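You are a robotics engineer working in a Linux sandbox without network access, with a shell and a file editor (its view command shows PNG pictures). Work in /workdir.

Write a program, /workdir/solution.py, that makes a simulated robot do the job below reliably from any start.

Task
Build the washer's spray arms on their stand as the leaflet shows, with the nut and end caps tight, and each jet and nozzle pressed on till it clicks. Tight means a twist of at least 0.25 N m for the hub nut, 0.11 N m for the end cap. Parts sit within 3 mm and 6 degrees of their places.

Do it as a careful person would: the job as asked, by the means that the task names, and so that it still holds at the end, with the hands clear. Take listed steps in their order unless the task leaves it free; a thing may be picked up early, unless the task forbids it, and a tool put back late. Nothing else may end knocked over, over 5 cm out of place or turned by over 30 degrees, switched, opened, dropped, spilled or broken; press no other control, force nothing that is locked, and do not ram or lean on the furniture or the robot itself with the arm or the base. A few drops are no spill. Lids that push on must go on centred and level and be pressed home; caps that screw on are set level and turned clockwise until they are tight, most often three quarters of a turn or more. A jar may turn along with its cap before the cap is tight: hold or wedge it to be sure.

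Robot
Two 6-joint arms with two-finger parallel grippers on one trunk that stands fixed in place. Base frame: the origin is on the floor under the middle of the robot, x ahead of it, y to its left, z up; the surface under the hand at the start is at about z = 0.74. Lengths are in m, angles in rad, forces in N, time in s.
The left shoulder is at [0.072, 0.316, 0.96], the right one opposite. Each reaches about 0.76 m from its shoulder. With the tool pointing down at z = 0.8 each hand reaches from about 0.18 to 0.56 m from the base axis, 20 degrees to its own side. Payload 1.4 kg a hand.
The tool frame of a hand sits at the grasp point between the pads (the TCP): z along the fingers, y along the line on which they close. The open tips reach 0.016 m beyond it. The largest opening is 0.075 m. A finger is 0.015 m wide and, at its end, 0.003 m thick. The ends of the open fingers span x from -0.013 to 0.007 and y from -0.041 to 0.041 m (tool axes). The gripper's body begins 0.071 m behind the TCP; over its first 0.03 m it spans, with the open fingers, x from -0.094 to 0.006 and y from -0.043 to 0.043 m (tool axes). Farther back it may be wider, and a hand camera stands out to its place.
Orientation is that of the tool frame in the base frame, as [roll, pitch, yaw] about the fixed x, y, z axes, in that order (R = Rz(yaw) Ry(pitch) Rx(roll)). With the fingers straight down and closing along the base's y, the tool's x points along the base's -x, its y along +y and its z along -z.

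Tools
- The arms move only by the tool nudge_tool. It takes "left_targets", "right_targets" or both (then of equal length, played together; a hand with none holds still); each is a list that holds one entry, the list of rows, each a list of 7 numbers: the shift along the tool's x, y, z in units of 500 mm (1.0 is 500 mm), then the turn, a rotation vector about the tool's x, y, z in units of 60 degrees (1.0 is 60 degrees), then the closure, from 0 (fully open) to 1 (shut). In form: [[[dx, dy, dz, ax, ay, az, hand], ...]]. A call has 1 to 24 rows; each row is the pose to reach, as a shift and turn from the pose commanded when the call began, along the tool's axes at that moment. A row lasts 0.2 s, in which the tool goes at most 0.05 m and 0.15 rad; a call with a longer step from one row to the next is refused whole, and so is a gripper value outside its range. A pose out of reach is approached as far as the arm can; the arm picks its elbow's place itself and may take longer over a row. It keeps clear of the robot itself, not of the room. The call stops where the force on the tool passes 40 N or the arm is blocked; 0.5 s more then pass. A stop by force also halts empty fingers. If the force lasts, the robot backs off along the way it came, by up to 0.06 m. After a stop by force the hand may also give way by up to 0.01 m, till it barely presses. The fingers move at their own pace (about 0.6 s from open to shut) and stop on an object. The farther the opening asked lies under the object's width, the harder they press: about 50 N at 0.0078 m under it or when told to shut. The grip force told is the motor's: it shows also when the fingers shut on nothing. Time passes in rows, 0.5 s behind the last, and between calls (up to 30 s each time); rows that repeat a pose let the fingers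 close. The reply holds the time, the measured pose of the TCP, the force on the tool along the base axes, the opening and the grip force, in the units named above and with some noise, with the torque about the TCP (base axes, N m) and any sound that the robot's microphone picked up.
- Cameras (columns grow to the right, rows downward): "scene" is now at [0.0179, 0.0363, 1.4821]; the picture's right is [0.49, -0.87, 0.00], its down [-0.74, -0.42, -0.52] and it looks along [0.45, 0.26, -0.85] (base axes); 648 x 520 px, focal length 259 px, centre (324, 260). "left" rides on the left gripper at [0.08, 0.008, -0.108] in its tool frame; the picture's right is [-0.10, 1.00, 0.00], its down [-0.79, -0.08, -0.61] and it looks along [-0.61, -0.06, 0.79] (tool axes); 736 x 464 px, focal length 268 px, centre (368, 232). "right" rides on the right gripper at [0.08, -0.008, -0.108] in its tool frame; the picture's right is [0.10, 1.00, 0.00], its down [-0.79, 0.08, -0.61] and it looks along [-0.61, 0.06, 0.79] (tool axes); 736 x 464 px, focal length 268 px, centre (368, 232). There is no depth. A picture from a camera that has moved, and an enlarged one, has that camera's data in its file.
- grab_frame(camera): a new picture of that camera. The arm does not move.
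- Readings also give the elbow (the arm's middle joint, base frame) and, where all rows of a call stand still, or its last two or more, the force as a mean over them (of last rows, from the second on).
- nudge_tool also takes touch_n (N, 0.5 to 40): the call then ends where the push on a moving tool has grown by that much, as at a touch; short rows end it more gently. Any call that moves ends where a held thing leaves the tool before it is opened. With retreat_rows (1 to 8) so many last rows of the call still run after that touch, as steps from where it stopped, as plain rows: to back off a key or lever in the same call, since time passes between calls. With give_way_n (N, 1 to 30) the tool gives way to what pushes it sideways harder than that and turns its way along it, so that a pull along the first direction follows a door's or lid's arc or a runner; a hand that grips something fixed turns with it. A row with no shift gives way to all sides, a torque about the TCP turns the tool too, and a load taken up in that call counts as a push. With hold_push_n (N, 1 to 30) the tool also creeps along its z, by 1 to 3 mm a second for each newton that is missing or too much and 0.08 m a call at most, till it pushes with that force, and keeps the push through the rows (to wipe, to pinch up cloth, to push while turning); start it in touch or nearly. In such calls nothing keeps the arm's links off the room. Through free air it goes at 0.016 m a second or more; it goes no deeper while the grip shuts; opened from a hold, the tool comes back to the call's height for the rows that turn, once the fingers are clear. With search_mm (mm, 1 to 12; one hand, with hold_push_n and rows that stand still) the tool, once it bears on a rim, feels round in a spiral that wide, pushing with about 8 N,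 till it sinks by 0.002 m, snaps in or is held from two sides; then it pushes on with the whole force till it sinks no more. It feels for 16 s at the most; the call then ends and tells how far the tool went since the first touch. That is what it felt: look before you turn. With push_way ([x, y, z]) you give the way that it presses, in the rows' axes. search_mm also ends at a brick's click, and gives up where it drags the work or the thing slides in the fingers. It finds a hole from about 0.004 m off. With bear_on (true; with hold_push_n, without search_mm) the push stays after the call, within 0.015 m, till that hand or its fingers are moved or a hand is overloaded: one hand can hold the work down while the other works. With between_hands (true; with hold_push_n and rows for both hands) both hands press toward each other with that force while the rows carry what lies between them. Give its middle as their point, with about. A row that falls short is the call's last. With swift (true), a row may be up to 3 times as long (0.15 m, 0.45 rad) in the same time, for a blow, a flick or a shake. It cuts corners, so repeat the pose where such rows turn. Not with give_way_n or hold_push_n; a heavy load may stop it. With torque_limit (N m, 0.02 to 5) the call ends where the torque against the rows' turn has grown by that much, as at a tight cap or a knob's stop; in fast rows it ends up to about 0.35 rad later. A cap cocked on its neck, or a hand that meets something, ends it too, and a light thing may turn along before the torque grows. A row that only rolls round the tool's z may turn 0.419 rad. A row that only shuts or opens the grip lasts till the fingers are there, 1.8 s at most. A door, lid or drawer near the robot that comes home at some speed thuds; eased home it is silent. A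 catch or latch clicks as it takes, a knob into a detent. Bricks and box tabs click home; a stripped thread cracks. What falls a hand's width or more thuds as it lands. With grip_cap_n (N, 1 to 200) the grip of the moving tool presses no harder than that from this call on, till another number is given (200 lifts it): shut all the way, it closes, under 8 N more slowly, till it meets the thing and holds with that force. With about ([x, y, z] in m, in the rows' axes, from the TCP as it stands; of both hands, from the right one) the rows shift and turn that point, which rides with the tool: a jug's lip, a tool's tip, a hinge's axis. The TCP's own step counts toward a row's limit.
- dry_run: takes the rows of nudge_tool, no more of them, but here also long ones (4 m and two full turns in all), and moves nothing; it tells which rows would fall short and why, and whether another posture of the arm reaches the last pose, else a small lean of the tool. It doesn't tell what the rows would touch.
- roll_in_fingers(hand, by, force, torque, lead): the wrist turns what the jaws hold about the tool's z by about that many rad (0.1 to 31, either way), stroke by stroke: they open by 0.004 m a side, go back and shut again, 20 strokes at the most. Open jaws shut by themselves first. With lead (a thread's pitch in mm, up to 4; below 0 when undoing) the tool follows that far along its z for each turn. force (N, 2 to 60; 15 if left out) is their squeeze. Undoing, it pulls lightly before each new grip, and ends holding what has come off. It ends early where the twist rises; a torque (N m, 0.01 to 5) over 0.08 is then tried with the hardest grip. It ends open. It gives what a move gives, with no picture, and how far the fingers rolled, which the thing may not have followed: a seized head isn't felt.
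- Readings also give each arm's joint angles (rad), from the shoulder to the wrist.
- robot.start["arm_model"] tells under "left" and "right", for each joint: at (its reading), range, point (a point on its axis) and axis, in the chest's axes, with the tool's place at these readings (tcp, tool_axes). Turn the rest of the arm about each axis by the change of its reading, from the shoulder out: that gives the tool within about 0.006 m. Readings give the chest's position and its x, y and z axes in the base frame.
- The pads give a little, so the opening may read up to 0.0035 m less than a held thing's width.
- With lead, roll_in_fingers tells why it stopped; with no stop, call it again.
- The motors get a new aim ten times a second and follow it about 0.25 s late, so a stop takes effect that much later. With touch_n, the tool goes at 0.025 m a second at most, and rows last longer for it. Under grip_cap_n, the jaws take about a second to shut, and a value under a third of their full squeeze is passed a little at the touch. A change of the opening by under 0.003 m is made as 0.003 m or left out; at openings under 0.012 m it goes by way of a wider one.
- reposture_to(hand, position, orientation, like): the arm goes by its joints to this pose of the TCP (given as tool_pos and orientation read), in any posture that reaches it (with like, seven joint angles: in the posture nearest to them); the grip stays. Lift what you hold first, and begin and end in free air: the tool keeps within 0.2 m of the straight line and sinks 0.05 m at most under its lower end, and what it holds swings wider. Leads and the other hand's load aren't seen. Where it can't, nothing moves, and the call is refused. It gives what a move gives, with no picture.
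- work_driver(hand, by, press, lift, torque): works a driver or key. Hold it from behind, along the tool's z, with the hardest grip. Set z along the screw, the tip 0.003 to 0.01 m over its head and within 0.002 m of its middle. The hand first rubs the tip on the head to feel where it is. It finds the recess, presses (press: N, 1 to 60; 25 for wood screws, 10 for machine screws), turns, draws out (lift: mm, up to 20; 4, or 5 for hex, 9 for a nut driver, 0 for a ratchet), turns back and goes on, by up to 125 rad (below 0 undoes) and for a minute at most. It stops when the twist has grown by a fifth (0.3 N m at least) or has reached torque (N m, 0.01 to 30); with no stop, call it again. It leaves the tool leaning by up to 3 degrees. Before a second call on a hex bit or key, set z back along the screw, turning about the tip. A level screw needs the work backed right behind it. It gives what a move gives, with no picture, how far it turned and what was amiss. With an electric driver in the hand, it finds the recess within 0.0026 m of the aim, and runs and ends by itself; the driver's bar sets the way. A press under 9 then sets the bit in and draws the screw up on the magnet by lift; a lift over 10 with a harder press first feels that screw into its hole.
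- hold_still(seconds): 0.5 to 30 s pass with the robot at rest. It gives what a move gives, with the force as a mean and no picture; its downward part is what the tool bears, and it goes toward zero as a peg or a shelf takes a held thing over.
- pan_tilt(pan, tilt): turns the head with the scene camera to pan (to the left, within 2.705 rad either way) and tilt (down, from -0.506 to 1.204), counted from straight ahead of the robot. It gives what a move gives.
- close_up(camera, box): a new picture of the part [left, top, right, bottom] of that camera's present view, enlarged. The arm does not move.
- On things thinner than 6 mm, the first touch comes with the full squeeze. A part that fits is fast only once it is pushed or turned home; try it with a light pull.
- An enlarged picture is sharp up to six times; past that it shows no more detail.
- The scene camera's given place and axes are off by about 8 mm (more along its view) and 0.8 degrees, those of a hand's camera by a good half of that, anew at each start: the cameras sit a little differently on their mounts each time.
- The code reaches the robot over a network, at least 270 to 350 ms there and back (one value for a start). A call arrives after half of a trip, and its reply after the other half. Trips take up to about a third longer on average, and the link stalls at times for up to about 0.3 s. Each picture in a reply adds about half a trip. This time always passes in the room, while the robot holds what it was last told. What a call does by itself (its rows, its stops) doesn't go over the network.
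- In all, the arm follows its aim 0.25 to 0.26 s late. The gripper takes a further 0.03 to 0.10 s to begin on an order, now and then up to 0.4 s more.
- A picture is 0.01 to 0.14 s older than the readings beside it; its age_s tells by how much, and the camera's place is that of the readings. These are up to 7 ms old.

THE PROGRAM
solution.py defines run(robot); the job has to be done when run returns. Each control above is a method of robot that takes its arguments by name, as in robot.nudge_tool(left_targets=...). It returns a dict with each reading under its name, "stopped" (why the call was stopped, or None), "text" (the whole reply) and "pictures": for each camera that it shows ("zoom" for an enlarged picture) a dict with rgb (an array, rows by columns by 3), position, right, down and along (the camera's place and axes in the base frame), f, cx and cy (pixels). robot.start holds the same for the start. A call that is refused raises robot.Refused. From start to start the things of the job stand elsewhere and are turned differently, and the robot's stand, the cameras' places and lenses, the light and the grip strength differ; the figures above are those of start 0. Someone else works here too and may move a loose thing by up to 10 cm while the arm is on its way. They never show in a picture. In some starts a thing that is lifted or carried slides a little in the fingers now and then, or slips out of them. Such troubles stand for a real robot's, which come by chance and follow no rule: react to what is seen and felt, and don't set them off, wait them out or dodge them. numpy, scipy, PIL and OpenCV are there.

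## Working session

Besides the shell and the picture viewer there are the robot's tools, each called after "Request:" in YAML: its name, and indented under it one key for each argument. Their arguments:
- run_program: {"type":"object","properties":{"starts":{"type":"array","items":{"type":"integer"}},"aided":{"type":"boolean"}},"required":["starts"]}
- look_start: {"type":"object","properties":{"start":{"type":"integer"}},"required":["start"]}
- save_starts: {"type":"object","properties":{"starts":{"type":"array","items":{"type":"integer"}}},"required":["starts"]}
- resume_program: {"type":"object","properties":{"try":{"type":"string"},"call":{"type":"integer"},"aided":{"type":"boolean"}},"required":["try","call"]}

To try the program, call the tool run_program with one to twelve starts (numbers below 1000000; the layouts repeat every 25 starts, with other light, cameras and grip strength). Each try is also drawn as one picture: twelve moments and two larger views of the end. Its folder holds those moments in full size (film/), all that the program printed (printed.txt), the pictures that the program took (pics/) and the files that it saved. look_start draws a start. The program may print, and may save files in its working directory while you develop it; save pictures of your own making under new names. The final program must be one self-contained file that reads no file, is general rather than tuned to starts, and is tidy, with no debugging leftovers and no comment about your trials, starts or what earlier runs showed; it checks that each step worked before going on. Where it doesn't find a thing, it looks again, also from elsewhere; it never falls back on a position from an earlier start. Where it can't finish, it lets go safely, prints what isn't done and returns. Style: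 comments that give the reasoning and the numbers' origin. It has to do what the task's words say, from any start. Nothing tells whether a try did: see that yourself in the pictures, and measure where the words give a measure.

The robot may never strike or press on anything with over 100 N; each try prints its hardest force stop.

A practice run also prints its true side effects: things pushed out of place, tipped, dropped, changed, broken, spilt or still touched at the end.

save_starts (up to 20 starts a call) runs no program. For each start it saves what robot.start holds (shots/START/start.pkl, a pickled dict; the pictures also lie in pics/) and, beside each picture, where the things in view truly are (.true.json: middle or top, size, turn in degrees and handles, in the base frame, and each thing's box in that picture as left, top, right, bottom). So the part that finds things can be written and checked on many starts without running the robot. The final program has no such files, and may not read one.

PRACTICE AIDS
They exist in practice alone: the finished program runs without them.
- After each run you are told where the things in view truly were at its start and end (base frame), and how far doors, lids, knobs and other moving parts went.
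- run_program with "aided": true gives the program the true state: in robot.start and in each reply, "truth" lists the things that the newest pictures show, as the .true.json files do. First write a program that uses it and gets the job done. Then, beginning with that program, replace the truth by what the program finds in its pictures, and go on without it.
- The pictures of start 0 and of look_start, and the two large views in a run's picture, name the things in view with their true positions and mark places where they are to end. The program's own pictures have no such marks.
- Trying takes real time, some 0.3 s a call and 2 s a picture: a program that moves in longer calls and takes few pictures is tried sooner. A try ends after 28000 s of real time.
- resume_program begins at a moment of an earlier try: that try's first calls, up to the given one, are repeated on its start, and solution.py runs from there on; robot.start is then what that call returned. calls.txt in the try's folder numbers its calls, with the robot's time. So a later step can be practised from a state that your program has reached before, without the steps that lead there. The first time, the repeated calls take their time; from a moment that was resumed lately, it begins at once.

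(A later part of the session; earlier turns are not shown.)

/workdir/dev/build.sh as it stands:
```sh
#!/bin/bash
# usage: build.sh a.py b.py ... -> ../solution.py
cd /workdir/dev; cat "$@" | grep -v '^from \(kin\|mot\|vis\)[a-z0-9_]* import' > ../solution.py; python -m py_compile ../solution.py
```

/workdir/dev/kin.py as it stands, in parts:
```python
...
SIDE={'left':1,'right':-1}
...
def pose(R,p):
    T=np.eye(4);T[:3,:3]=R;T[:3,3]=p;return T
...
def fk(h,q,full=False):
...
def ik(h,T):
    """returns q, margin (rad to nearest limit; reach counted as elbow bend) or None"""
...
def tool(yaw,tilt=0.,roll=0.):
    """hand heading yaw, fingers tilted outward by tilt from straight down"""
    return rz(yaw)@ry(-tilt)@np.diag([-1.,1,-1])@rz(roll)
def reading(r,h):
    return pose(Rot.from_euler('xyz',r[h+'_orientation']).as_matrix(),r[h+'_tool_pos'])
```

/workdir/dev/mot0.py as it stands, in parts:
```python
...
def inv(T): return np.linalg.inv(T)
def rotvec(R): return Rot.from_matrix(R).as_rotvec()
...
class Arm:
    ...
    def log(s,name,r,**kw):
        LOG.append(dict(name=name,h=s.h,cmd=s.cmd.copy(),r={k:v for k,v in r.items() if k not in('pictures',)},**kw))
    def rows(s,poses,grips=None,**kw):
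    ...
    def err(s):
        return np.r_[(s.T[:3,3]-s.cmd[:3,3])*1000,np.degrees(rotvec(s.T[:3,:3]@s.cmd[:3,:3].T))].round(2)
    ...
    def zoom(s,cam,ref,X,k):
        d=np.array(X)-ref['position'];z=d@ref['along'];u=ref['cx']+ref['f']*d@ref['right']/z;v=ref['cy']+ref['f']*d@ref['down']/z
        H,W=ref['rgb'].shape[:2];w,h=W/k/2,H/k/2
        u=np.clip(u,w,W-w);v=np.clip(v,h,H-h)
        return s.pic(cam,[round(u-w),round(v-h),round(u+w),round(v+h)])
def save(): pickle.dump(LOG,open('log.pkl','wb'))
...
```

Request:
run_program:
  starts: [0]
  aided: true

```text
start 0: the program ran to its end; ended at 86 s after 73 calls; force stops 0; side effects: none; picture: runs/003_start0/film.png
truly, at the start (base frame, m): arm stand middle [0.564, 0.246, 0.802], turned -66.0 degrees; bearing ring middle [0.684, 0.632, 0.751], turned 154.0 degrees; wash arm middle [0.545, 0.44, 0.772], turned 0.0 degrees; arm spacer middle [0.619, -0.202, 0.757], turned -57.0 degrees; rinse arm middle [0.56, 0.019, 0.761], turned -160.0 degrees; thrust washer middle [0.505, -0.15, 0.76], turned -90.0 degrees; hub nut middle [0.349, -0.016, 0.75], turned -38.0 degrees; end cap middle [0.238, 0.489, 0.75], turned 28.0 degrees; end cap middle [0.475, 0.57, 0.757], turned -90.0 degrees; wash jet middle [0.23, 0.557, 0.749], turned -111.0 degrees; wash jet middle [0.47, 0.505, 0.757], turned -90.0 degrees; wash jet middle [0.522, 0.392, 0.749], turned -176.0 degrees; wash jet middle [0.516, 0.585, 0.757], turned 127.0 degrees; rinse nozzle middle [0.251, -0.136, 0.749], turned 10.0 degrees; rinse nozzle middle [0.487, -0.088, 0.757], turned 125.0 degrees; rinse nozzle middle [0.52, -0.105, 0.757], turned -124.0 degrees
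truly, at the end (base frame, m): arm stand middle [0.564, 0.246, 0.802], turned -66.0 degrees; bearing ring middle [0.684, 0.632, 0.751], turned 154.0 degrees; wash arm middle [0.545, 0.44, 0.772], turned 0.0 degrees; arm spacer middle [0.619, -0.202, 0.757], turned -57.0 degrees; rinse arm middle [0.56, 0.019, 0.761], turned -160.0 degrees; thrust washer middle [0.505, -0.15, 0.76], turned -90.0 degrees; hub nut middle [0.349, -0.016, 0.75], turned -38.0 degrees; wash jet middle [0.23, 0.557, 0.749], turned -111.0 degrees; wash jet middle [0.47, 0.505, 0.757], turned -90.0 degrees; wash jet middle [0.522, 0.392, 0.749], turned -176.0 degrees; rinse nozzle middle [0.251, -0.136, 0.749], turned 10.0 degrees; rinse nozzle middle [0.487, -0.088, 0.757], turned 125.0 degrees; rinse nozzle middle [0.52, -0.105, 0.757], turned -124.0 degrees; rinse nozzle middle [0.707, -0.213, 0.749], turned 7.0 degrees; spray arm nozzle board middle [0.545, -0.095, 0.752], turned -90.0 degrees; spray arm jet board middle [0.545, 0.515, 0.748], turned -90.0 degrees
  -0.98 -1.46  0.62] [-7.7, 0.2, -0.3]
y+1 [ 2.5  -3.7   4.   -0.98 -1.46  0.5 ] [-7.5, -0.9, -0.7]
y+1 [ 2.5  -4.1   4.2  -0.98 -1.46  0.39] [-6.4, 0.0, -1.1]
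y-1 [ 2.6  -3.2   4.2  -0.98 -1.46  0.39] [-5.5, -0.2, 0.3]
y-1 [ 2.6  -2.6   4.2  -0.98 -1.46  0.39] [-6.9, 1.5, -1.5]
y-1 [ 2.4  -2.4   4.1  -0.93 -1.47  0.27] [-8.3, 1.3, -1.3]
y-1 [ 2.5  -1.7   4.1  -0.93 -1.47  0.27] [-8.9, 1.1, -1.0]
y-1 [ 2.7  -1.3   4.2  -0.87 -1.48  0.22] [-6.2, -0.4, -0.6]
y-1 [ 2.7  -0.7   4.2  -0.87 -1.48  0.22] [-8.2, 1.3, -0.6]
z+1 [ 2.5  -0.6   3.4  -0.97 -1.34  0.16] [-7.2, 0.7, -0.7]
z+1 [ 1.3  -0.5   2.5  -0.94 -1.17  0.22] [-9.1, 1.1, -1.1]
z+1 [ 1.3  -0.5   1.6  -0.94 -1.17  0.22] [-8.0, 1.0, -1.3]
z+1 [ 0.8  -0.5   0.8  -0.84 -0.96  0.16] [-8.4, 0.7, -1.8]
z+1 [ 0.2  -0.2   0.2  -0.81 -0.79  0.22] [-8.0, 0.4, -2.2]
z+1 [-0.1  -0.3  -0.3  -0.79 -0.68  0.11] [-8.5, 1.2, -1.6]
z+1 [ 1.2  -0.3   0.2  -0.82 -0.84  0.11] [-7.7, 1.2, -1.8]
z+1 [ 1.2  -0.6   0.5  -0.82 -0.84  0.11] [-7.9, 2.1, -2.3]
z-1 [ 1.5  -0.6   1.5  -0.82 -0.84  0.11] [-5.9, 0.8, 0.1]
z-1 [ 1.6  -0.7   2.5  -0.9  -0.95  0.05] [-4.8, 0.6, -0.6]
z-1 [ 1.8  -0.6   3.4  -0.9  -0.95  0.05] [-5.0, -0.2, -1.1]
z-1 [ 1.9  -0.7   4.4  -0.9  -0.95  0.05] [-5.3, 0.7, 0.4]
z-1 [ 2.1  -0.7   5.3  -0.79 -0.97  0.05] [-4.9, 0.8, -0.5]
z-1 [ 2.2  -0.7   6.2  -0.81 -1.08  0.05] [-4.4, 1.2, 0.3]
z-1 [ 2.3  -0.5   7.1  -0.81 -1.08  0.05] [-2.6, 0.5, 0.2]
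z-1 [ 2.3  -0.6   8.   -0.81 -1.08  0.05] [0.1, 0.1, 1.8]
x-1 [ 3.2  -0.8   7.9  -0.81 -1.08  0.05] [1.2, 0.2, 1.9]
x-1 [ 4.3  -0.7   8.   -0.81 -1.08  0.05] [2.0, -0.2, 0.9]
x-1 [ 2.3  -0.7   5.8  -0.81 -0.44  0.05] [3.0, 0.2, 1.7]
x-1 [ 2.1  -0.5   5.   -0.78 -0.27  0.11] [4.3, -0.4, 1.5]
x-1 [ 1.5  -0.4   4.1  -0.67  0.    0.11] [3.8, 0.0, 2.7]
x-1 [-0.9  -0.2   1.9  -0.73  0.65  0.11] [5.0, -0.3, 2.1]
x-1 [-2.1   0.1   0.4  -0.61  1.04  0.12] [6.7, 0.0, 1.5]
x-1 [-1.2   0.    0.4  -0.61  1.04  0.12] [6.0, 0.1, 1.1]
x+1 [-2.2   0.    0.3  -0.61  1.04  0.12] [5.5, -0.1, 0.3]
x+1 [-3.3   0.    0.3  -0.6   1.09  0.  ] [3.1, 0.7, 0.6]
x+1 [-4.3   0.2   0.2  -0.6   1.09  0.12] [0.5, 0.3, 0.2]
x+1 [-5.3  -0.1   0.2  -0.6   1.09  0.  ] [-2.4, 0.0, -0.9]
x+1 [-6.2   0.    0.2  -0.6   1.09  0.  ] [-4.8, 0.7, -1.2]
x+1 [-7.    0.2   0.2  -0.6   1.09  0.12] [-7.1, 0.7, -0.9]
x+1 [-6.5  -0.3   0.9  -0.59  0.8   0.  ] [-6.9, 0.7, -0.7]
x+1 [-5.4  -0.5   2.6  -0.6   0.4   0.11] [-8.8, 1.1, -0.8]
0.0502 0.1 78.3
0.03 0.1 80.3
0.0148 0.0 82.3
0.0 38.1 84.2
every row is in reach
```

```bash
cd /workdir; d=$(ls -d runs/* | tail -1); ls $d; cat $d/printed.txt | cut -c1-600
```

```text
calls.txt
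film
film.png
log.pkl
pics
printed.txt
solution.py
/workdir/runs/003_start0 2
time_s: 1.1
left_tool_pos: [0.1854, 0.5222, 1.0213]
left_orientation: [3.136, -0.01, -3.131]
left_force: [-1.1, -0.5, -0.9]
left_torque: [0.03, -0.04, 0.03]
left_grip_width: 0.0749
left_finger_force: 0.0
left_joint angles: [-0.915, 0.042, 0.0, 1.621, 1.482, 1.581, -0.904]
left_elbow: [0.0789, 0.324, 1.224]
right_tool_pos: [0.3991, -0.3058, 0.884]
right_orientation: [-3.126, 0.014, -3.135]
right_force: [0.4, 0.1, -0.1]
right_torque: [0.02, 0.0, -0.01]
right_grip_width: 0.0749
right_finger_force: 0.0
right_joint angles: [-0.007, 0.463, 0.0, 1.635, 1.03, 1.587, -0.014]
right_elbow: [0.198, -0.3011, 1.1958]
left joints allow a turn about the tool's z of: [1.047, -3.142]
chest position: [0.0002, -0.0, 0.9603]
chest axes: [[1.0, 0.0, 0.0], [0.0, 1.0, 0.0], [0.0, 0.0, 1.0]]
head pan, tilt: [0.517, 1.025] ['stopped', 'text', 'time_s', 'left_tool_pos', 'left_orientation', 'left_force', 'left_torque', 'left_grip_width', 'left_finger_force', 'left_joint angles', 'left_elbow', 'right_tool_pos', 'right_orientation', 'right_force', 'right_torque', 'right_grip_width', 'right_finger_force', 'right_joint angles', 'right_elbow', "left joints allow a turn about the tool's z of", 'chest position', 'chest axes', 'head pan, tilt', 'truth', 'pictures'] [] [-0.01 -0.09 -0.9   0.    0.    0.  ]
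(array([-0.1254,  0.5435,  1.3948,  0.8567, -0.0428, -0.1179]), np.float64(0.6792658330831728))
go 1.3530471324920654 [-11.3    0.9    4.6   -0.35   1.72  -0.73] [-8.7, 1.9, -1.7] ["left joints allow a turn about the tool's z of: [2.269, -1.92]"] 4.1
pic 0.7156579494476318
(array([-0.1047,  0.5512,  1.4665,  0.6014,  0.0349,  0.0605]), np.float64(0.9345831262448722))
go 0.7246851921081543 [-2.1  -1.3  15.6   0.29 -0.54  0.79] [0.4, -1.8, 2.9] ["left joints allow a turn about the tool's z of: [1.92, -2.094]"] 6.5
pic 0.7954134941101074
(array([-0.1686,  0.5169,  1.5406,  0.5605,  0.003 ,  0.7033]), np.float64(0.9754874082665738))
go 1.1620659828186035 [-1.9   2.2   0.2  -0.95  1.19  1.18] [4.3, -0.9, 2.0] ["left joints allow a turn about the tool's z of: [1.222, -2.793]"] 9.8
pic 0.5962982177734375
(array([-0.0385,  0.5331,  1.515 ,  0.5739,  0.0679, -0.5801]), np.float64(0.9621020342534848))
go 1.6061797142028809 [-0.1  -0.3   5.8   1.25 -0.48 -0.96] [2.9, -1.2, 1.9] ["left joints allow a turn about the tool's z of: [2.618, -1.396]"] 13.9
pic 0.7522718906402588
(array([-0.1076,  0.1669,  2.4332, -0.5047,  0.058 ,  0.0335]), np.float64(0.6208160838534567))
go 1.2686843872070312 [ -2.8    7.4  -12.6   -0.2    2.82   1.91] [6.2, 0.4, -2.1] ["left joints allow a turn about the tool's z of: [2.094, -2.094]"] 17.3
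pic 0.6296308040618896
(array([-0.0971,  0.6754,  1.387 ,  1.0792, -0.    ,  0.0774]), np.float64(0.45678101728549136))
go 1.3984019756317139 [ 0.9  -1.2   3.6  -1.   -1.58  0.9 ] [-10.3, 1.3, -1.8] ["left joints allow a turn about the tool's z of: [1.92, -2.094]"] 21.2
pic 0.6998434066772461
y+1 [ 1.9  -1.8   4.1  -0.98 -1.46  0.79] [-9.9, 0.7, -0.7]
y+1 [ 2.   -2.    3.9  -0.98 -1.46  0.73] [-9.0, 0.0, -1.3]
y+1 [ 2.2  -2.6   3.9  -0.98 -1.46  0.73] [-8.6, 1.3, -1.1]
y+1 [ 2.4  -3.1   4.   -0.98 -1.46  0.62] [-7.7, 0.2, -0.3]
y+1 [ 2.5  -3.7   4.   -0.98 -1.46  0.5 ] [-7.5, -0.9, -0.7]
y+1 [ 2.5  -4.1   4.2  -0.98 -1.46  0.39] [-6.4, 0.0, -1.1]
y-1 [ 2.6  -3.2   4.2  -0.98 -1.46  0.39] [-5.5, -0.2, 0.3]
y-1 [ 2.6  -2.6   4.2  -0.98 -1.46  0.39] [-6.9, 1.5, -1.5]
y-1 [ 2.4  -2.4   4.1  -0.93 -1.47  0.27] [-8.3, 1.3, -1.3]
y-1 [ 2.5  -1.7   4.1  -0.93 -1.47  0.27] [-8.9, 1.1, -1.0]
y-1 [ 2.7  -1.3   4.2  -0.87 -1.48  0.22] [-6.2, -0.4, -0.6]
y-1 [ 2.7  -0.7   4.2  -0.87 -1.48  0.22] [-8.2, 1.3, -0.6]
z+1 [ 2.5  -0.6   3.4  -0.97 -1.34  0.16] [-7.2, 0.7, -0.7]
z+1 [ 1.3  -0.5   2.5  -0.94 -1.17  0.22] [-9.1, 1.1, -1.1]
z+1 [ 1.3  -0.5   1.6  -0.94 -1.17  0.22] [-8.0, 1.0, -1.3]
z+1 [ 0.8  -0.5   0.8  -0.84 -0.96  0.16] [-8.4, 0.7, -1.8]
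z+1 [ 0.2  -0.2   0.2  -0.81 -0.79  0.22] [-8.0, 0.4, -2.2]
z+1 [-0.1  -0.3  -0.3  -0.79 -0.68  0.11] [-8.5, 1.2, -1.6]
z+1 [ 1.2  -0.3   0.2  -0.82 -0.84  0.11] [-7.7, 1.2, -1.8]
z+1 [ 1.2  -0.6   0.5  -0.82 -0.84  0.11] [-7.9, 2.1, -2.3]
z-1 [ 1.5  -0.6   1.5  -0.82 -0.84  0.11] [-5.9, 0.8, 0.1]
z-1 [ 1.6  -0.7   2.5  -0.9  -0.95  0.05] [-4.8, 0.6, -0.6]
z-1 [ 1.8  -0.6   3.4  -0.9  -0.95  0.05] [-5.0, -0.2, -1.1]
z-1 [ 1.9  -0.7   4.4  -0.9  -0.95  0.05] [-5.3, 0.7, 0.4]
z-1 [ 2.1  -0.7   5.3  -0.79 -0.97  0.05] [-4.9, 0.8, -0.5]
z-1 [ 2.2  -0.7   6.2  -0.81 -1.08  0.05] [-4.4, 1.2, 0.3]
z-1 [ 2.3  -0.5   7.1  -0.81 -1.08  0.05] [-2.6, 0.5, 0.2]
z-1 [ 2.3  -0.6   8.   -0.81 -1.08  0.05] [0.1, 0.1, 1.8]
x-1 [ 3.2  -0.8   7.9  -0.81 -1.08  0.05] [1.2, 0.2, 1.9]
x-1 [ 4.3  -0.7   8.   -0.81 -1.08  0.05] [2.0, -0.2, 0.9]
x-1 [ 2.3  -0.7   5.8  -0.81 -0.44  0.05] [3.0, 0.2, 1.7]
x-1 [ 2.1  -0.5   5.   -0.78 -0.27  0.11] [4.3, -0.4, 1.5]
x-1 [ 1.5  -0.4   4.1  -0.67  0.    0.11] [3.8, 0.0, 2.7]
x-1 [-0.9  -0.2   1.9  -0.73  0.65  0.11] [5.0, -0.3, 2.1]
x-1 [-2.1   0.1   0.4  -0.61  1.04  0.12] [6.7, 0.0, 1.5]
x-1 [-1.2   0.    0.4  -0.61  1.04  0.12] [6.0, 0.1, 1.1]
x+1 [-2.2   0.    0.3  -0.61  1.04  0.12] [5.5, -0.1, 0.3]
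x+1 [-3.3   0.    0.3  -0.6   1.09  0.  ] [3.1, 0.7, 0.6]
x+1 [-4.3   0.2   0.2  -0.6   1.09  0.12] [0.5, 0.3, 0.2]
x+1 [-5.3  -0.1   0.2  -0.6   1.09  0.  ] [-2.4, 0.0, -0.9]
x+1 [-6.2   0.    0.2  -0.6   1.09  0.  ] [-4.8, 0.7, -1.2]
x+1 [-7.    0.2   0.2  -0.6   1.09  0.12] [-7.1, 0.7, -0.9]
x+1 [-6.5  -0.3   0.9  -0.59  0.8   0.  ] [-6.9, 0.7, -0.7]
x+1 [-5.4  -0.5   2.6  -0.6   0.4   0.11] [-8.8, 1.1, -0.8]
0.0502 0.1 78.3
0.03 0.1 80.3
0.0148 0.0 82.3
0.0 38.1 84.2
every row is in reach
```

```bash
cd /workdir; cat > dev/mont.py <<'E'
import sys,glob
from PIL import Image
def mont(ims,out,cols=2,scale=1.0):
    ims=[Image.open(m) if isinstance(m,str) else Image.fromarray(m) for m in ims]
    if scale!=1: ims=[m.resize((int(m.width*scale),int(m.height*scale)),Image.LANCZOS) for m in ims]
    w=max(m.width for m in ims);h=max(m.height for m in ims)
    W=Image.new('RGB',(w*cols,h*((len(ims)+cols-1)//cols)))
    for i,m in enumerate(ims): W.paste(m,((i%cols)*w,(i//cols)*h))
    W.save(out)
if __name__=='__main__':
    d=sys.argv[1]
    if d=='last': d=sorted(glob.glob('/workdir/runs/*'))[-1]
    elif not d.startswith('/'): d=glob.glob('/workdir/runs/'+d+'*')[0]
    ims=[glob.glob(f'{d}/pics/{int(n):03d}_*.png')[0] for n in sys.argv[2].split(',')]
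    mont(ims,'/workdir/pics/a.png',int(sys.argv[3]) if len(sys.argv)>3 else 2,float(sys.argv[4]) if len(sys.argv)>4 else 1)
E
ls runs/003_start0/pics/*.png | xargs -n1 basename | tr '\n' ' '; python dev/mont.py last $(ls runs/003_start0/pics/*.png | xargs -n1 basename | cut -c1-3 | sed -n '6,7p;12,13p;19,20p' | paste -sd,)
```

```text
000_left.png 000_right.png 000_scene.png 003_left.png 004_zoom.png 007_left.png 008_zoom.png 010_left.png 011_zoom.png 014_left.png 015_zoom.png 017_left.png 018_zoom.png 021_left.png 022_zoom.png 078_left.png 080_left.png 082_left.png 085_left.png 086_zoom.png 
```

View /workdir/pics/a.png

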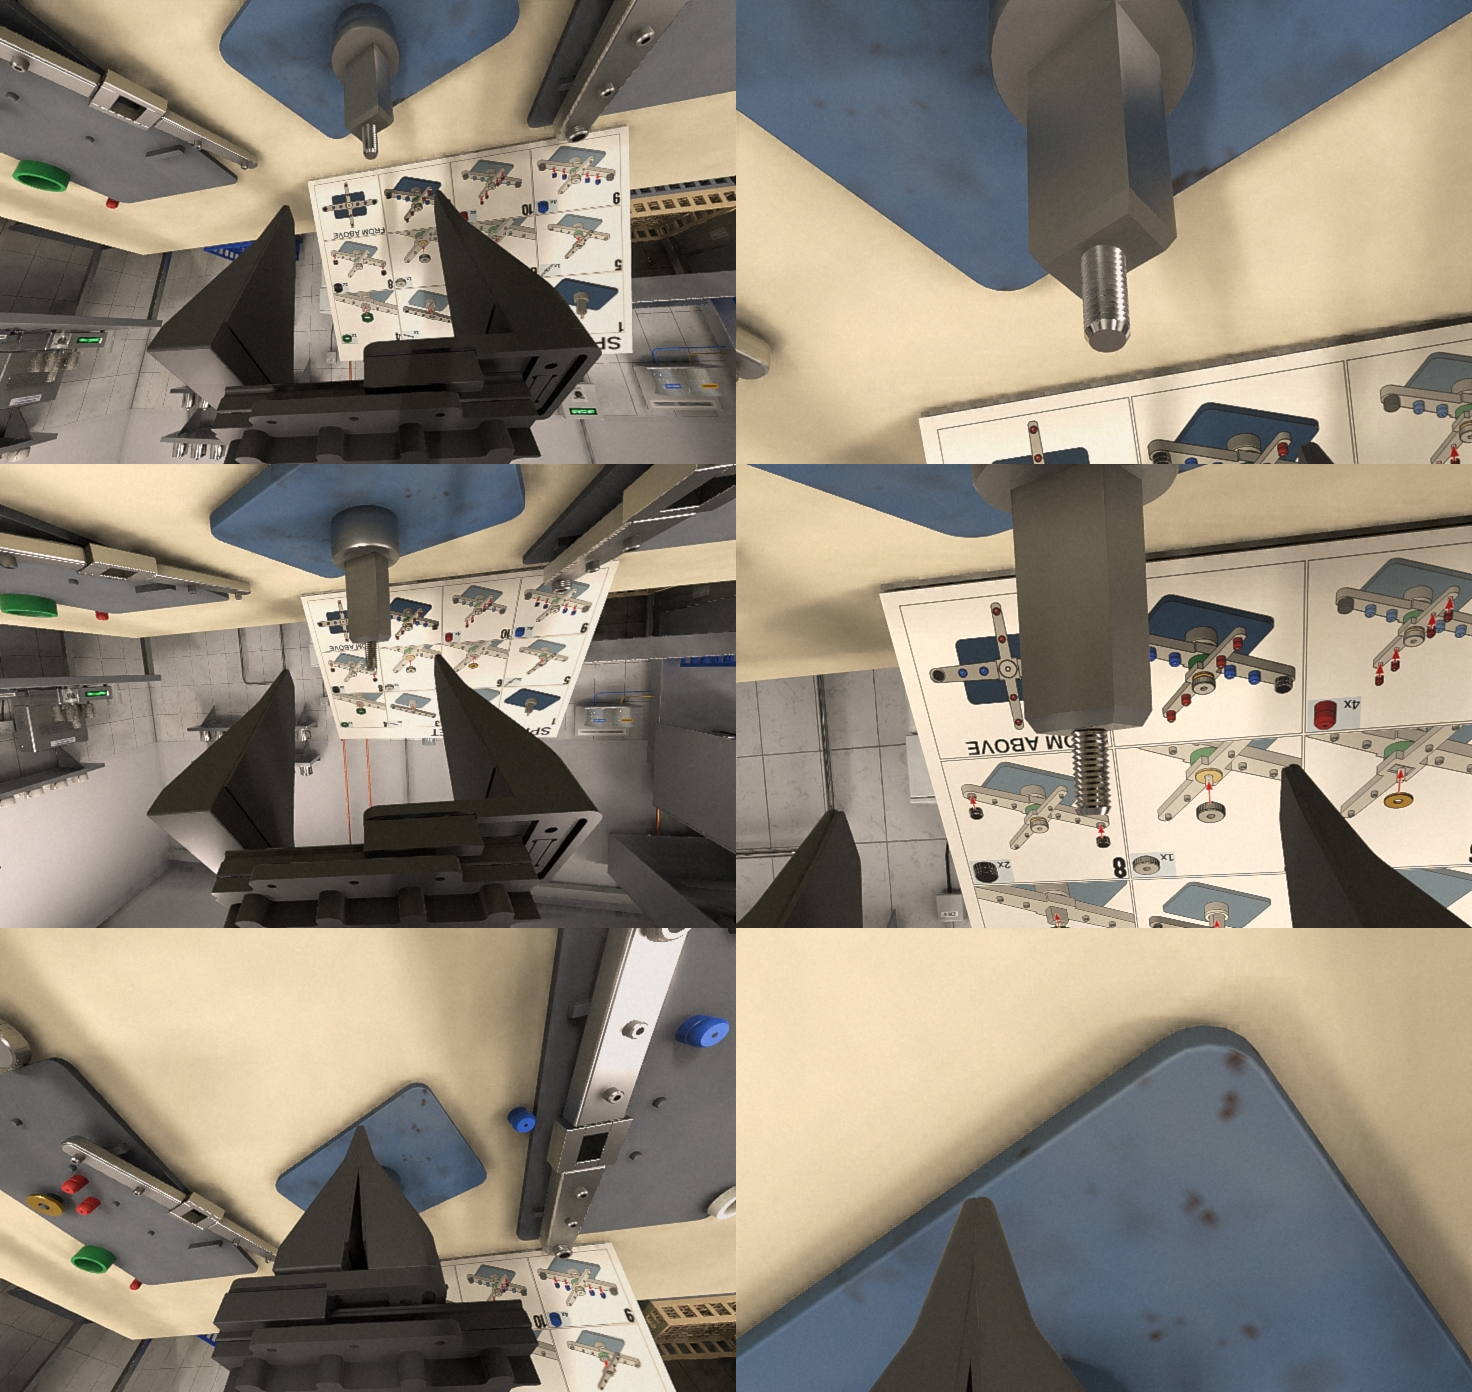

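```bash
cd /workdir/dev; cat > e2.py <<'E'
def run(robot):
    L=Arm(robot,'left');R=Arm(robot,'right')
    D=np.radians
    try:
        A=L;h='left'
        T=pose(tool(D(-30),D(0),0),[0.33,0.15,0.90])
        A.r=robot.reposture_to(hand=h,position=T[:3,3].tolist(),orientation=Rot.from_matrix(T[:3,:3]).as_euler('xyz').tolist());A.cmd=T
        print(A.err(),A.r['time_s'])
        q=ik(h,T)[0]
        def qm(): return ik(h,A.T)[0]
        # all joints stepped together in small steps
        for stepd,n in ((0.15,16),(-0.15,28),(0.15,28)):
            for k in range(n):
                q=q+D(stepd)*np.array([1,1,-1,1,1,1])
                A.rows([fk(h,q)]*1)
                print('step',stepd,np.degrees(qm()-q).round(2),A.r['time_s'])
        rng=np.random.default_rng(0)
        for k in range(40):
            d=D(rng.choice([-1,1],6)*rng.uniform(2.5,5,6));
            if k%2: d=-dl
            dl=d
            n=[1,2,4,8][(k//2)%4]
            n=max(n,2)
            P=[fk(h,q+d*(i+1)/n) for i in range(n)];q=q+d
            A.rows(P+[P[-1]])
            e=np.degrees(qm()-q)
            print('move',n,np.sign(d).astype(int),e.round(2),A.r['time_s'])
            if k<4:
                A.r=robot.hold_still(seconds=1.0);print('   held',np.degrees(qm()-q).round(2))
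    finally: save()
E
./build.sh kin.py mot0.py e2.py
```

```text
(no output)
```

Request:
run_program:
  starts: [0]

```text
start 0: the program ran to its end; ended at 158 s after 117 calls; force stops 0; side effects: none; picture: runs/004_start0/film.png
truly, at the start (base frame, m): arm stand middle [0.564, 0.246, 0.802], turned -66.0 degrees; bearing ring middle [0.684, 0.632, 0.751], turned 154.0 degrees; wash arm middle [0.545, 0.44, 0.772], turned 0.0 degrees; arm spacer middle [0.619, -0.202, 0.757], turned -57.0 degrees; rinse arm middle [0.56, 0.019, 0.761], turned -160.0 degrees; thrust washer middle [0.505, -0.15, 0.76], turned -90.0 degrees; hub nut middle [0.349, -0.016, 0.75], turned -38.0 degrees; end cap middle [0.238, 0.489, 0.75], turned 28.0 degrees; end cap middle [0.475, 0.57, 0.757], turned -90.0 degrees; wash jet middle [0.23, 0.557, 0.749], turned -111.0 degrees; wash jet middle [0.47, 0.505, 0.757], turned -90.0 degrees; wash jet middle [0.522, 0.392, 0.749], turned -176.0 degrees; wash jet middle [0.516, 0.585, 0.757], turned 127.0 degrees; rinse nozzle middle [0.251, -0.136, 0.749], turned 10.0 degrees; rinse nozzle middle [0.487, -0.088, 0.757], turned 125.0 degrees; rinse nozzle middle [0.52, -0.105, 0.757], turned -124.0 degrees
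truly, at the end (base frame, m): arm stand middle [0.564, 0.246, 0.802], turned -66.0 degrees; bearing ring middle [0.684, 0.632, 0.751], turned 154.0 degrees; wash arm middle [0.545, 0.44, 0.772], turned 0.0 degrees; arm spacer middle [0.619, -0.202, 0.757], turned -57.0 degrees; rinse arm middle [0.56, 0.019, 0.761], turned -160.0 degrees; thrust washer middle [0.505, -0.15, 0.76], turned -90.0 degrees; hub nut middle [0.349, -0.016, 0.75], turned -38.0 degrees; end cap middle [0.238, 0.489, 0.75], turned 28.0 degrees; end cap middle [0.475, 0.57, 0.757], turned -90.0 degrees; wash jet middle [0.23, 0.557, 0.749], turned -111.0 degrees; wash jet middle [0.47, 0.505, 0.757], turned -90.0 degrees; wash jet middle [0.522, 0.392, 0.749], turned -176.0 degrees; wash jet middle [0.516, 0.585, 0.757], turned 127.0 degrees; rinse nozzle middle [0.251, -0.136, 0.749], turned 10.0 degrees; rinse nozzle middle [0.487, -0.088, 0.757], turned 125.0 degrees; rinse nozzle middle [0.52, -0.105, 0.757], turned -124.0 degrees
 0.77 -0.74] 92.0
move 4 [ 1  1 -1 -1  1 -1] [-0.49 -1.29  1.07  1.46 -0.62  1.  ] 93.8
move 8 [ 1 -1  1 -1  1 -1] [-0.71  1.69 -1.    1.34 -1.19  0.49] 96.5
move 8 [-1  1 -1  1 -1  1] [ 0.42 -1.27  1.41 -1.37  0.68 -0.79] 99.1
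move 2 [-1 -1 -1  1 -1 -1] [ 0.4   1.48  1.25 -1.59  1.04  0.94] 100.5
move 2 [ 1  1  1 -1  1  1] [-0.29 -0.99 -0.75  1.3  -0.9  -0.81] 101.9
move 2 [ 1  1  1  1  1 -1] [-0.09 -0.88 -0.72 -1.24 -1.02  1.11] 103.5
move 2 [-1 -1 -1 -1 -1  1] [ 0.62  1.61  1.07  0.75  0.93 -0.71] 104.9
move 4 [ 1 -1  1  1 -1  1] [-0.31  1.66 -1.22 -1.06  1.12 -0.47] 106.8
move 4 [-1  1 -1 -1  1 -1] [ 0.44 -1.14  1.17  1.3  -0.85  0.83] 108.6
move 8 [-1  1 -1 -1 -1 -1] [ 0.56 -0.99  0.9   1.55  0.9   0.79] 111.2
move 8 [ 1 -1  1  1  1  1] [-0.36  1.81 -0.88 -1.13 -0.8  -0.71] 113.9
move 2 [ 1 -1 -1  1  1 -1] [-0.13  1.31  0.65 -1.05 -0.84  1.05] 115.3
move 2 [-1  1  1 -1 -1  1] [ 0.44 -1.05 -0.89  1.53  0.93 -0.58] 116.8
move 2 [-1 -1 -1  1  1  1] [ 0.61  1.63  1.04 -1.26 -0.68 -0.61] 118.2
move 2 [ 1  1  1 -1 -1 -1] [-0.07 -1.43 -0.75  1.63  0.89  0.91] 119.8
move 4 [ 1  1  1 -1  1 -1] [-0.3  -1.37 -0.67  1.35 -0.98  0.97] 121.6
move 4 [-1 -1 -1  1 -1  1] [ 0.58  1.55  1.01 -1.1   0.86 -0.85] 123.4
move 8 [ 1  1  1  1  1 -1] [-0.53 -1.42 -0.58 -1.29 -0.8   0.65] 126.1
move 8 [-1 -1 -1 -1 -1  1] [ 0.51  1.71  1.06  1.38  0.74 -0.82] 128.7
move 2 [ 1  1 -1 -1  1  1] [-0.54 -1.09  1.19  1.14 -1.01 -0.9 ] 130.1
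move 2 [-1 -1  1  1 -1 -1] [ 0.38  2.1  -1.16 -1.08  1.03  0.96] 131.6
move 2 [-1 -1 -1  1 -1 -1] [ 0.33  1.16  1.06 -1.28  1.19  0.83] 133.0
move 2 [ 1  1  1 -1  1  1] [-0.6  -1.31 -0.48  1.34 -1.07 -0.89] 134.5
move 4 [ 1  1 -1  1 -1 -1] [-0.66 -1.31  1.18 -1.17  0.74  0.69] 136.4
move 4 [-1 -1  1 -1  1  1] [ 0.63  1.68 -0.99  1.45 -0.66 -0.87] 138.2
move 8 [-1  1 -1  1 -1 -1] [ 0.5  -1.43  1.42 -1.49  0.94  0.62] 140.8
move 8 [ 1 -1  1 -1  1  1] [-0.63  1.4  -0.51  1.08 -1.01 -0.75] 143.5
move 2 [ 1  1  1 -1 -1 -1] [-0.49 -1.34 -0.32  1.17  0.95  0.81] 144.9
move 2 [-1 -1 -1  1  1  1] [ 0.41  1.62  0.86 -0.97 -0.99 -0.69] 146.4
move 2 [ 1  1 -1  1  1  1] [-0.48 -1.24  1.28 -1.41 -1.02 -0.96] 147.9
move 2 [-1 -1  1 -1 -1 -1] [ 0.36  1.55 -0.54  1.31  1.1   0.76] 149.3
move 4 [-1  1 -1 -1  1 -1] [ 0.34 -1.48  1.3   1.26 -0.89  0.73] 151.1
move 4 [ 1 -1  1  1 -1  1] [-0.53  1.5  -0.53 -1.45  0.82 -0.82] 152.9
move 8 [-1  1  1  1  1  1] [ 0.76 -1.45 -0.43 -1.55 -0.83 -0.69] 155.5
move 8 [ 1 -1 -1 -1 -1 -1] [-0.47  1.37  1.39  1.28  0.85  0.83] 158.2
```

```bash
cd /workdir; d=$(ls -d runs/* | tail -1); cat $d/printed.txt | cut -c1-200 | head -75
```

```text
[-0.5   1.1   9.5  -0.37 -0.11 -1.66] 1.8
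step 0.15 [-0.11 -1.15 -0.73  1.16  0.19  0.52] 2.8
step 0.15 [-0.19 -1.02 -0.58  1.02  0.09  0.44] 3.9
step 0.15 [-0.33 -1.05 -0.48  0.92 -0.07  0.3 ] 4.9
step 0.15 [-0.46 -1.2  -0.3   0.74 -0.22  0.17] 6.0
step 0.15 [-0.61 -1.37 -0.11  0.51 -0.37 -0.09] 7.0
step 0.15 [-0.33 -1.27  0.08  0.41 -0.41 -0.16] 8.0
step 0.15 [-0.47 -1.39  0.22  0.25 -0.56 -0.3 ] 9.0
step 0.15 [-0.63 -1.22  0.39  0.16 -0.72 -0.46] 10.0
step 0.15 [-0.61 -1.31  0.47  0.02 -0.87 -0.61] 11.1
step 0.15 [-0.45 -0.7   0.6  -0.   -0.82 -0.62] 12.1
step 0.15 [-0.61 -0.84  0.74 -0.15 -0.97 -0.79] 13.1
step 0.15 [-0.72 -1.    0.89 -0.35 -1.12 -0.9 ] 14.1
step 0.15 [-0.62 -1.01  0.93 -0.35 -0.99 -1.02] 15.2
step 0.15 [-0.76 -1.22  1.13 -0.6  -1.09 -0.76] 16.2
step 0.15 [-0.62 -1.24  1.23 -0.69 -0.79 -0.73] 17.3
step 0.15 [-0.62 -1.28  1.3  -0.75 -0.89 -0.73] 18.3
step -0.15 [-0.46 -1.09  0.92 -0.58 -0.73 -0.58] 19.4
step -0.15 [-0.3  -0.93  0.73 -0.4  -0.58 -0.42] 20.4
step -0.15 [-0.18 -0.87  0.66 -0.47 -0.48 -0.35] 21.5
step -0.15 [-0.03 -0.63  0.41 -0.2  -0.33 -0.21] 22.5
step -0.15 [ 0.12 -0.48  0.26 -0.05 -0.18 -0.06] 23.6
step -0.15 [ 0.1  -0.39  0.16 -0.01 -0.03  0.1 ] 24.6
step -0.15 [ 0.19 -0.24  0.04  0.12  0.12  0.19] 25.6
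step -0.15 [ 0.26 -0.19  0.    0.13  0.16  0.38] 26.6
step -0.15 [ 0.4  -0.04 -0.18  0.31  0.31  0.51] 27.7
step -0.15 [ 0.54  0.18 -0.37  0.44  0.46  0.65] 28.7
step -0.15 [ 0.68  0.31 -0.5   0.58  0.61  0.79] 29.7
step -0.15 [ 0.47  0.43 -0.62  0.73  0.65  0.87] 30.8
step -0.15 [ 0.61  0.56 -0.76  0.88  0.8   0.9 ] 31.8
step -0.15 [ 0.74  0.71 -0.89  1.02  0.95  1.03] 32.9
step -0.15 [ 0.58  0.81 -0.97  1.11  0.71  0.58] 34.0
step -0.15 [ 0.44  1.   -0.98  1.32  0.75  0.61] 35.0
step -0.15 [ 0.56  1.16 -1.14  1.47  0.78  0.73] 36.1
step -0.15 [ 0.68  1.28 -1.25  1.61  0.93  0.85] 37.1
step -0.15 [ 0.64  1.4  -0.69  1.24  0.79  1.04] 38.1
step -0.15 [ 0.55  1.54 -0.79  1.34  0.89  0.95] 39.2
step -0.15 [ 0.66  1.67 -0.95  1.29  0.94  0.78] 40.3
step -0.15 [ 0.64  1.79 -0.82  1.31  0.97  0.87] 41.4
step -0.15 [ 0.75  1.97 -1.    1.51  1.05  0.98] 42.4
step -0.15 [ 0.36  1.73 -0.82  1.38  0.81  0.88] 43.5
step -0.15 [ 0.49  1.89 -0.97  1.51  0.85  0.89] 44.5
step -0.15 [ 0.64  2.02 -1.11  1.67  1.    1.04] 45.6
step -0.15 [ 0.77  1.76 -0.93  1.33  1.16  0.94] 46.7
step -0.15 [ 0.64  1.58 -0.78  1.29  1.14  1.04] 47.7
step 0.15 [ 0.5   1.45 -0.65  1.07  0.99  0.9 ] 48.8
step 0.15 [ 0.33  1.28 -0.45  0.9   0.84  0.62] 49.8
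step 0.15 [ 0.18  1.13 -0.3   0.75  0.69  0.47] 50.9
step 0.15 [ 0.1   0.95 -0.1   0.58  0.59  0.39] 51.9
step 0.15 [-0.06  0.81  0.03  0.44  0.44  0.23] 53.0
step 0.15 [-0.11  0.6   0.22  0.24  0.29  0.12] 54.0
step 0.15 [-0.15  0.49  0.35  0.08  0.14 -0.04] 55.0
step 0.15 [-0.28  0.41  0.43  0.05 -0.01 -0.17] 56.1
step 0.15 [-0.42  0.27  0.54 -0.07 -0.16 -0.31] 57.2
step 0.15 [-0.51  0.11  0.7  -0.22 -0.19 -0.39] 58.2
step 0.15 [-0.65 -0.03  0.81 -0.35 -0.34 -0.53] 59.2
step 0.15 [-0.41 -0.21  1.   -0.51 -0.38 -0.52] 60.2
step 0.15 [-0.5  -0.35  1.14 -0.66 -0.53 -0.61] 61.2
step 0.15 [-0.56 -0.43  1.17 -0.76 -0.68 -0.67] 62.3
step 0.15 [-0.37 -0.66  1.39 -0.89 -0.66 -0.66] 63.3
step 0.15 [-0.49 -0.77  1.48 -1.02 -0.69 -0.78] 64.3
step 0.15 [-0.71 -0.83  1.32 -1.07 -0.9  -0.71] 65.4
step 0.15 [-0.78 -0.95  1.37 -1.2  -0.99 -0.89] 66.4
step 0.15 [-0.47 -1.11  1.4  -1.33 -0.73 -0.76] 67.4
step 0.15 [-0.62 -1.22  1.49 -1.46 -0.82 -0.9 ] 68.5
step 0.15 [-0.45 -1.43  1.35 -1.48 -0.85 -0.57] 69.6
step 0.15 [-0.59 -1.6   1.5  -1.62 -1.   -0.7 ] 70.6
step 0.15 [-0.58 -1.13  0.97 -1.06 -0.83 -0.81] 71.7
step 0.15 [-0.7  -1.29  1.11 -1.19 -0.98 -0.93] 72.7
step 0.15 [-0.67 -1.41  1.26 -1.37 -1.13 -0.9 ] 73.8
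step 0.15 [-0.52 -1.55  1.32 -1.25 -0.83 -0.92] 74.8
step 0.15 [-0.67 -1.3   1.28 -1.31 -0.88 -0.79] 75.9
step 0.15 [-0.65 -1.38  1.22 -1.2  -0.86 -0.82] 76.9
move 2 [ 1  1  1 -1 -1 -1] [-0.31 -1.07 -1.05  1.81  0.98  0.99] 78.3
   held [-0.25 -0.97 -1.13  1.62  0.99  0.94]
```

```bash
cd /workdir/dev; cat >> kin.py <<'E'
def jacobian(h,q,point=None):
    T,P,A=fk(h,q,True)
    p=T[:3,3] if point is None else point
    return np.vstack([np.cross(A,p-P).T,A.T])
E
python - <<'E'
import pickle,numpy as np
from kin import *
np.set_printoptions(precision=3,suppress=True,linewidth=160)
for run in ('003','004'):
  L=pickle.load(open(f'../runs/{run}_start0/log.pkl','rb'))
  E=[];Tq=[]
  for l in L:
    if l['name']!='nudge':continue
    r=l['r'];q=ik('left',reading(r,'left'))[0];qc=ik('left',l['cmd'])[0]
    E.append(qc-q);Tq.append(jacobian('left',q).T@np.r_[r['left_force'],r['left_torque']])
  E=np.array(E);Tq=np.array(Tq)
  for j in range(6):
    A=np.c_[E[:,j],np.ones(len(E))];x=np.linalg.lstsq(A,Tq[:,j],rcond=None)[0];print(run,j,x,np.std(A@x-Tq[:,j]).round(3))
E
```

```text
003 0 [-42.251  -0.077] 0.197
003 1 [39.916 -0.098] 0.693
003 2 [-117.081    0.465] 0.629
003 3 [44.644  0.791] 0.742
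003 4 [-1.055  0.028] 0.101
003 5 [-5.231 -0.015] 0.055
004 0 [-31.78   -0.032] 0.166
004 1 [8.601 0.135] 0.646
004 2 [-101.602   -0.106] 0.791
004 3 [24.972  0.186] 1.11
004 4 [4.103 0.025] 0.148
004 5 [-7.558 -0.013] 0.052
```

```bash
cd /workdir/dev; python - <<'E'
import pickle,numpy as np
from kin import *
np.set_printoptions(precision=3,suppress=True,linewidth=160)
for run in ('004',):
  L=pickle.load(open(f'../runs/{run}_start0/log.pkl','rb'))
  E=[];W=[];Js=[]
  for l in L:
    if l['name']!='nudge':continue
    r=l['r'];q=ik('left',reading(r,'left'))[0];qc=ik('left',l['cmd'])[0]
    E.append(qc-q);W.append(np.r_[r['left_force'],r['left_torque']]);Js.append(jacobian('left',q))
  E=np.array(E);W=np.array(W);J=np.mean(Js,0)
  A=np.c_[E,np.ones(len(E))];X=np.linalg.lstsq(A,W,rcond=None)[0]
  print(X.T,np.std(A@X-W,0));print(J.T@X.T);print(J)
  print(np.linalg.inv(J.T))
  for k in (0,30,50,80,81,82): print(np.degrees(E[k]),W[k])
E
```

```text
[[ -29.47  -126.936  178.414    2.541   -7.945   -2.081    0.11 ]
 [ -93.383   62.937  -91.267   -4.061    4.293   -6.905   -0.195]
 [   5.236   51.153  112.747  -15.159    0.488    0.348    0.042]
 [  -1.059    0.156   -0.185   -2.41     4.562    0.27     0.004]
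 [   0.236    0.291   -0.093   -5.051   -2.665    0.43     0.001]
 [  -0.15    -0.069   -0.049    0.168   -0.225    5.196    0.003]] [1.208 0.753 0.608 0.024 0.029 0.023]
[[-29.696  -1.566   1.295  -0.559  -0.222   3.025  -0.034]
 [ -2.875  -5.652 -44.887  -1.489   0.201   0.321  -0.021]
 [ -6.747  34.05  -83.358  -3.958   2.468   0.01   -0.063]
 [ -4.264  36.709 -42.231  -7.349   1.964   0.19   -0.04 ]
 [ 17.052   0.73   -0.144   0.134  -5.287   1.29    0.018]
 [ -4.027  -0.34    0.345  -0.145   0.071  -5.506  -0.008]]
[[ 0.146 -0.054 -0.271 -0.211 -0.078  0.022]
 [ 0.27   0.029  0.144  0.112 -0.147  0.038]
 [ 0.    -0.287 -0.192  0.051  0.002 -0.001]
 [ 0.     0.469  0.469  0.469 -0.881 -0.034]
 [ 0.     0.883  0.883  0.883  0.468 -0.005]
 [ 1.     0.     0.     0.     0.029 -0.998]]
[[ 1.318  3.244 -4.523  1.306 -0.037  1.32 ]
 [ 2.482 -1.703  2.376 -0.621 -0.07   2.485]
 [-0.001 -1.04  -2.674  3.714  0.    -0.001]
 [-0.41   0.431 -0.509  0.539 -0.873 -0.436]
 [ 0.218  0.821 -0.956  1.023  0.463  0.231]
 [ 0.137 -0.013  0.017 -0.022  0.024 -0.864]]
[ 0.113  1.146  0.732 -1.164 -0.185 -0.517] [ 0.5  -0.1   2.8  -0.04  0.15 -0.05]
[-0.582 -0.813  0.966 -1.115 -0.713 -0.582] [ 4.2  -1.8   1.1  -0.03  0.13 -0.09]
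[ 0.153 -0.491 -0.348 -0.083 -0.143  0.039] [ 0.8  -0.9  -0.9   0.02 -0.02  0.04]
[-0.398 -1.478 -1.253  1.595 -1.042 -0.942] [ 0.4   0.2  -4.2  -0.11 -0.05 -0.07]
[ 0.292  0.994  0.751 -1.302  0.9    0.809] [-0.4   0.    2.6   0.18  0.09  0.07]
[ 0.092  0.881  0.717  1.244  1.025 -1.105] [-0.3   0.1   2.2   0.03 -0.16 -0.08]
```

```bash
cd /workdir/dev; cat > e3.py <<'E'
MOUNT={}
def run(robot):
    import cv2
    L=Arm(robot,'left');R=Arm(robot,'right')
    D=np.radians
    st=[np.array(t['centre']) for t in robot.start['truth'] if t['name']=='arm stand'][0];st[2]=0.75
    rng=np.random.default_rng(1)
    def jgo(A,q):
        q0=ik(A.h,A.cmd)[0];n=2
        while True:
            P=[fk(A.h,q0+(q-q0)*i/n) for i in range(n+1)]
            if all(np.linalg.norm(a[:3,3]-b[:3,3])<0.047 and np.linalg.norm(rotvec(a[:3,:3].T@b[:3,:3]))<0.14 for a,b in zip(P,P[1:])): break
            n+=1
        P=P[1:]+[P[-1]]
        for i in range(0,len(P),24): A.rows(P[i:i+24])
    def park(A):
        jgo(A,np.array([SIDE[A.h]*1.2,-0.5,1.3,1.2,0,0]))
    try:
        park(L);park(R)
        p=L.pic('scene');L.zoom('scene',p,st,5)
        for A in (L,R):
            h=A.h;k=0
            pic=robot.start['pictures'][h];M=inv(reading(robot.start,h))@pose(np.c_[pic['right'],pic['down'],pic['along']],pic['position'])
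            jgo(A,ik(h,pose(tool(0),[0.3,0.3*SIDE[h],0.98]))[0])
            while k<36:
                p=np.array([rng.uniform(0.2,0.6),SIDE[h]*rng.uniform(-0.12,0.4),rng.uniform(0.92,1.0)])
                yaw=np.arctan2(p[1]-0.3*SIDE[h],p[0]-0.06)
                T=pose(tool(yaw+rng.uniform(-.5,.5),D(rng.choice([0,0,rng.uniform(-20,50)])),D(rng.uniform(-100,100))),p)
                q,m=ik(h,T)
                if q is None or m<0.15: continue
                c=(inv(T@M)@np.r_[st,1])[:3];u=c[:2]/c[2]*268+[368,232]
                if c[2]<0.1 or c[2]>0.45 or not(120<u[0]<620 and 70<u[1]<190): continue
                q0=ik(h,A.cmd)[0]
                if min(fk(h,q0+(q-q0)*s)[2,3] for s in np.linspace(0,1,12))<0.91: continue
                jgo(A,q);k+=1
                p=A.pic()
                if k%6==0:
                    jgo(A,q+D(3)*rng.choice([-1,1],6)*[1,0,0,0,1,1]);jgo(A,q);A.pic()
            jgo(A,ik(h,pose(tool(0),[0.3,0.3*SIDE[h],0.98]))[0])
            park(A)
        L.pic('scene')
    finally: save()
E
./build.sh kin.py mot0.py e3.py
```

```text
(no output)
```

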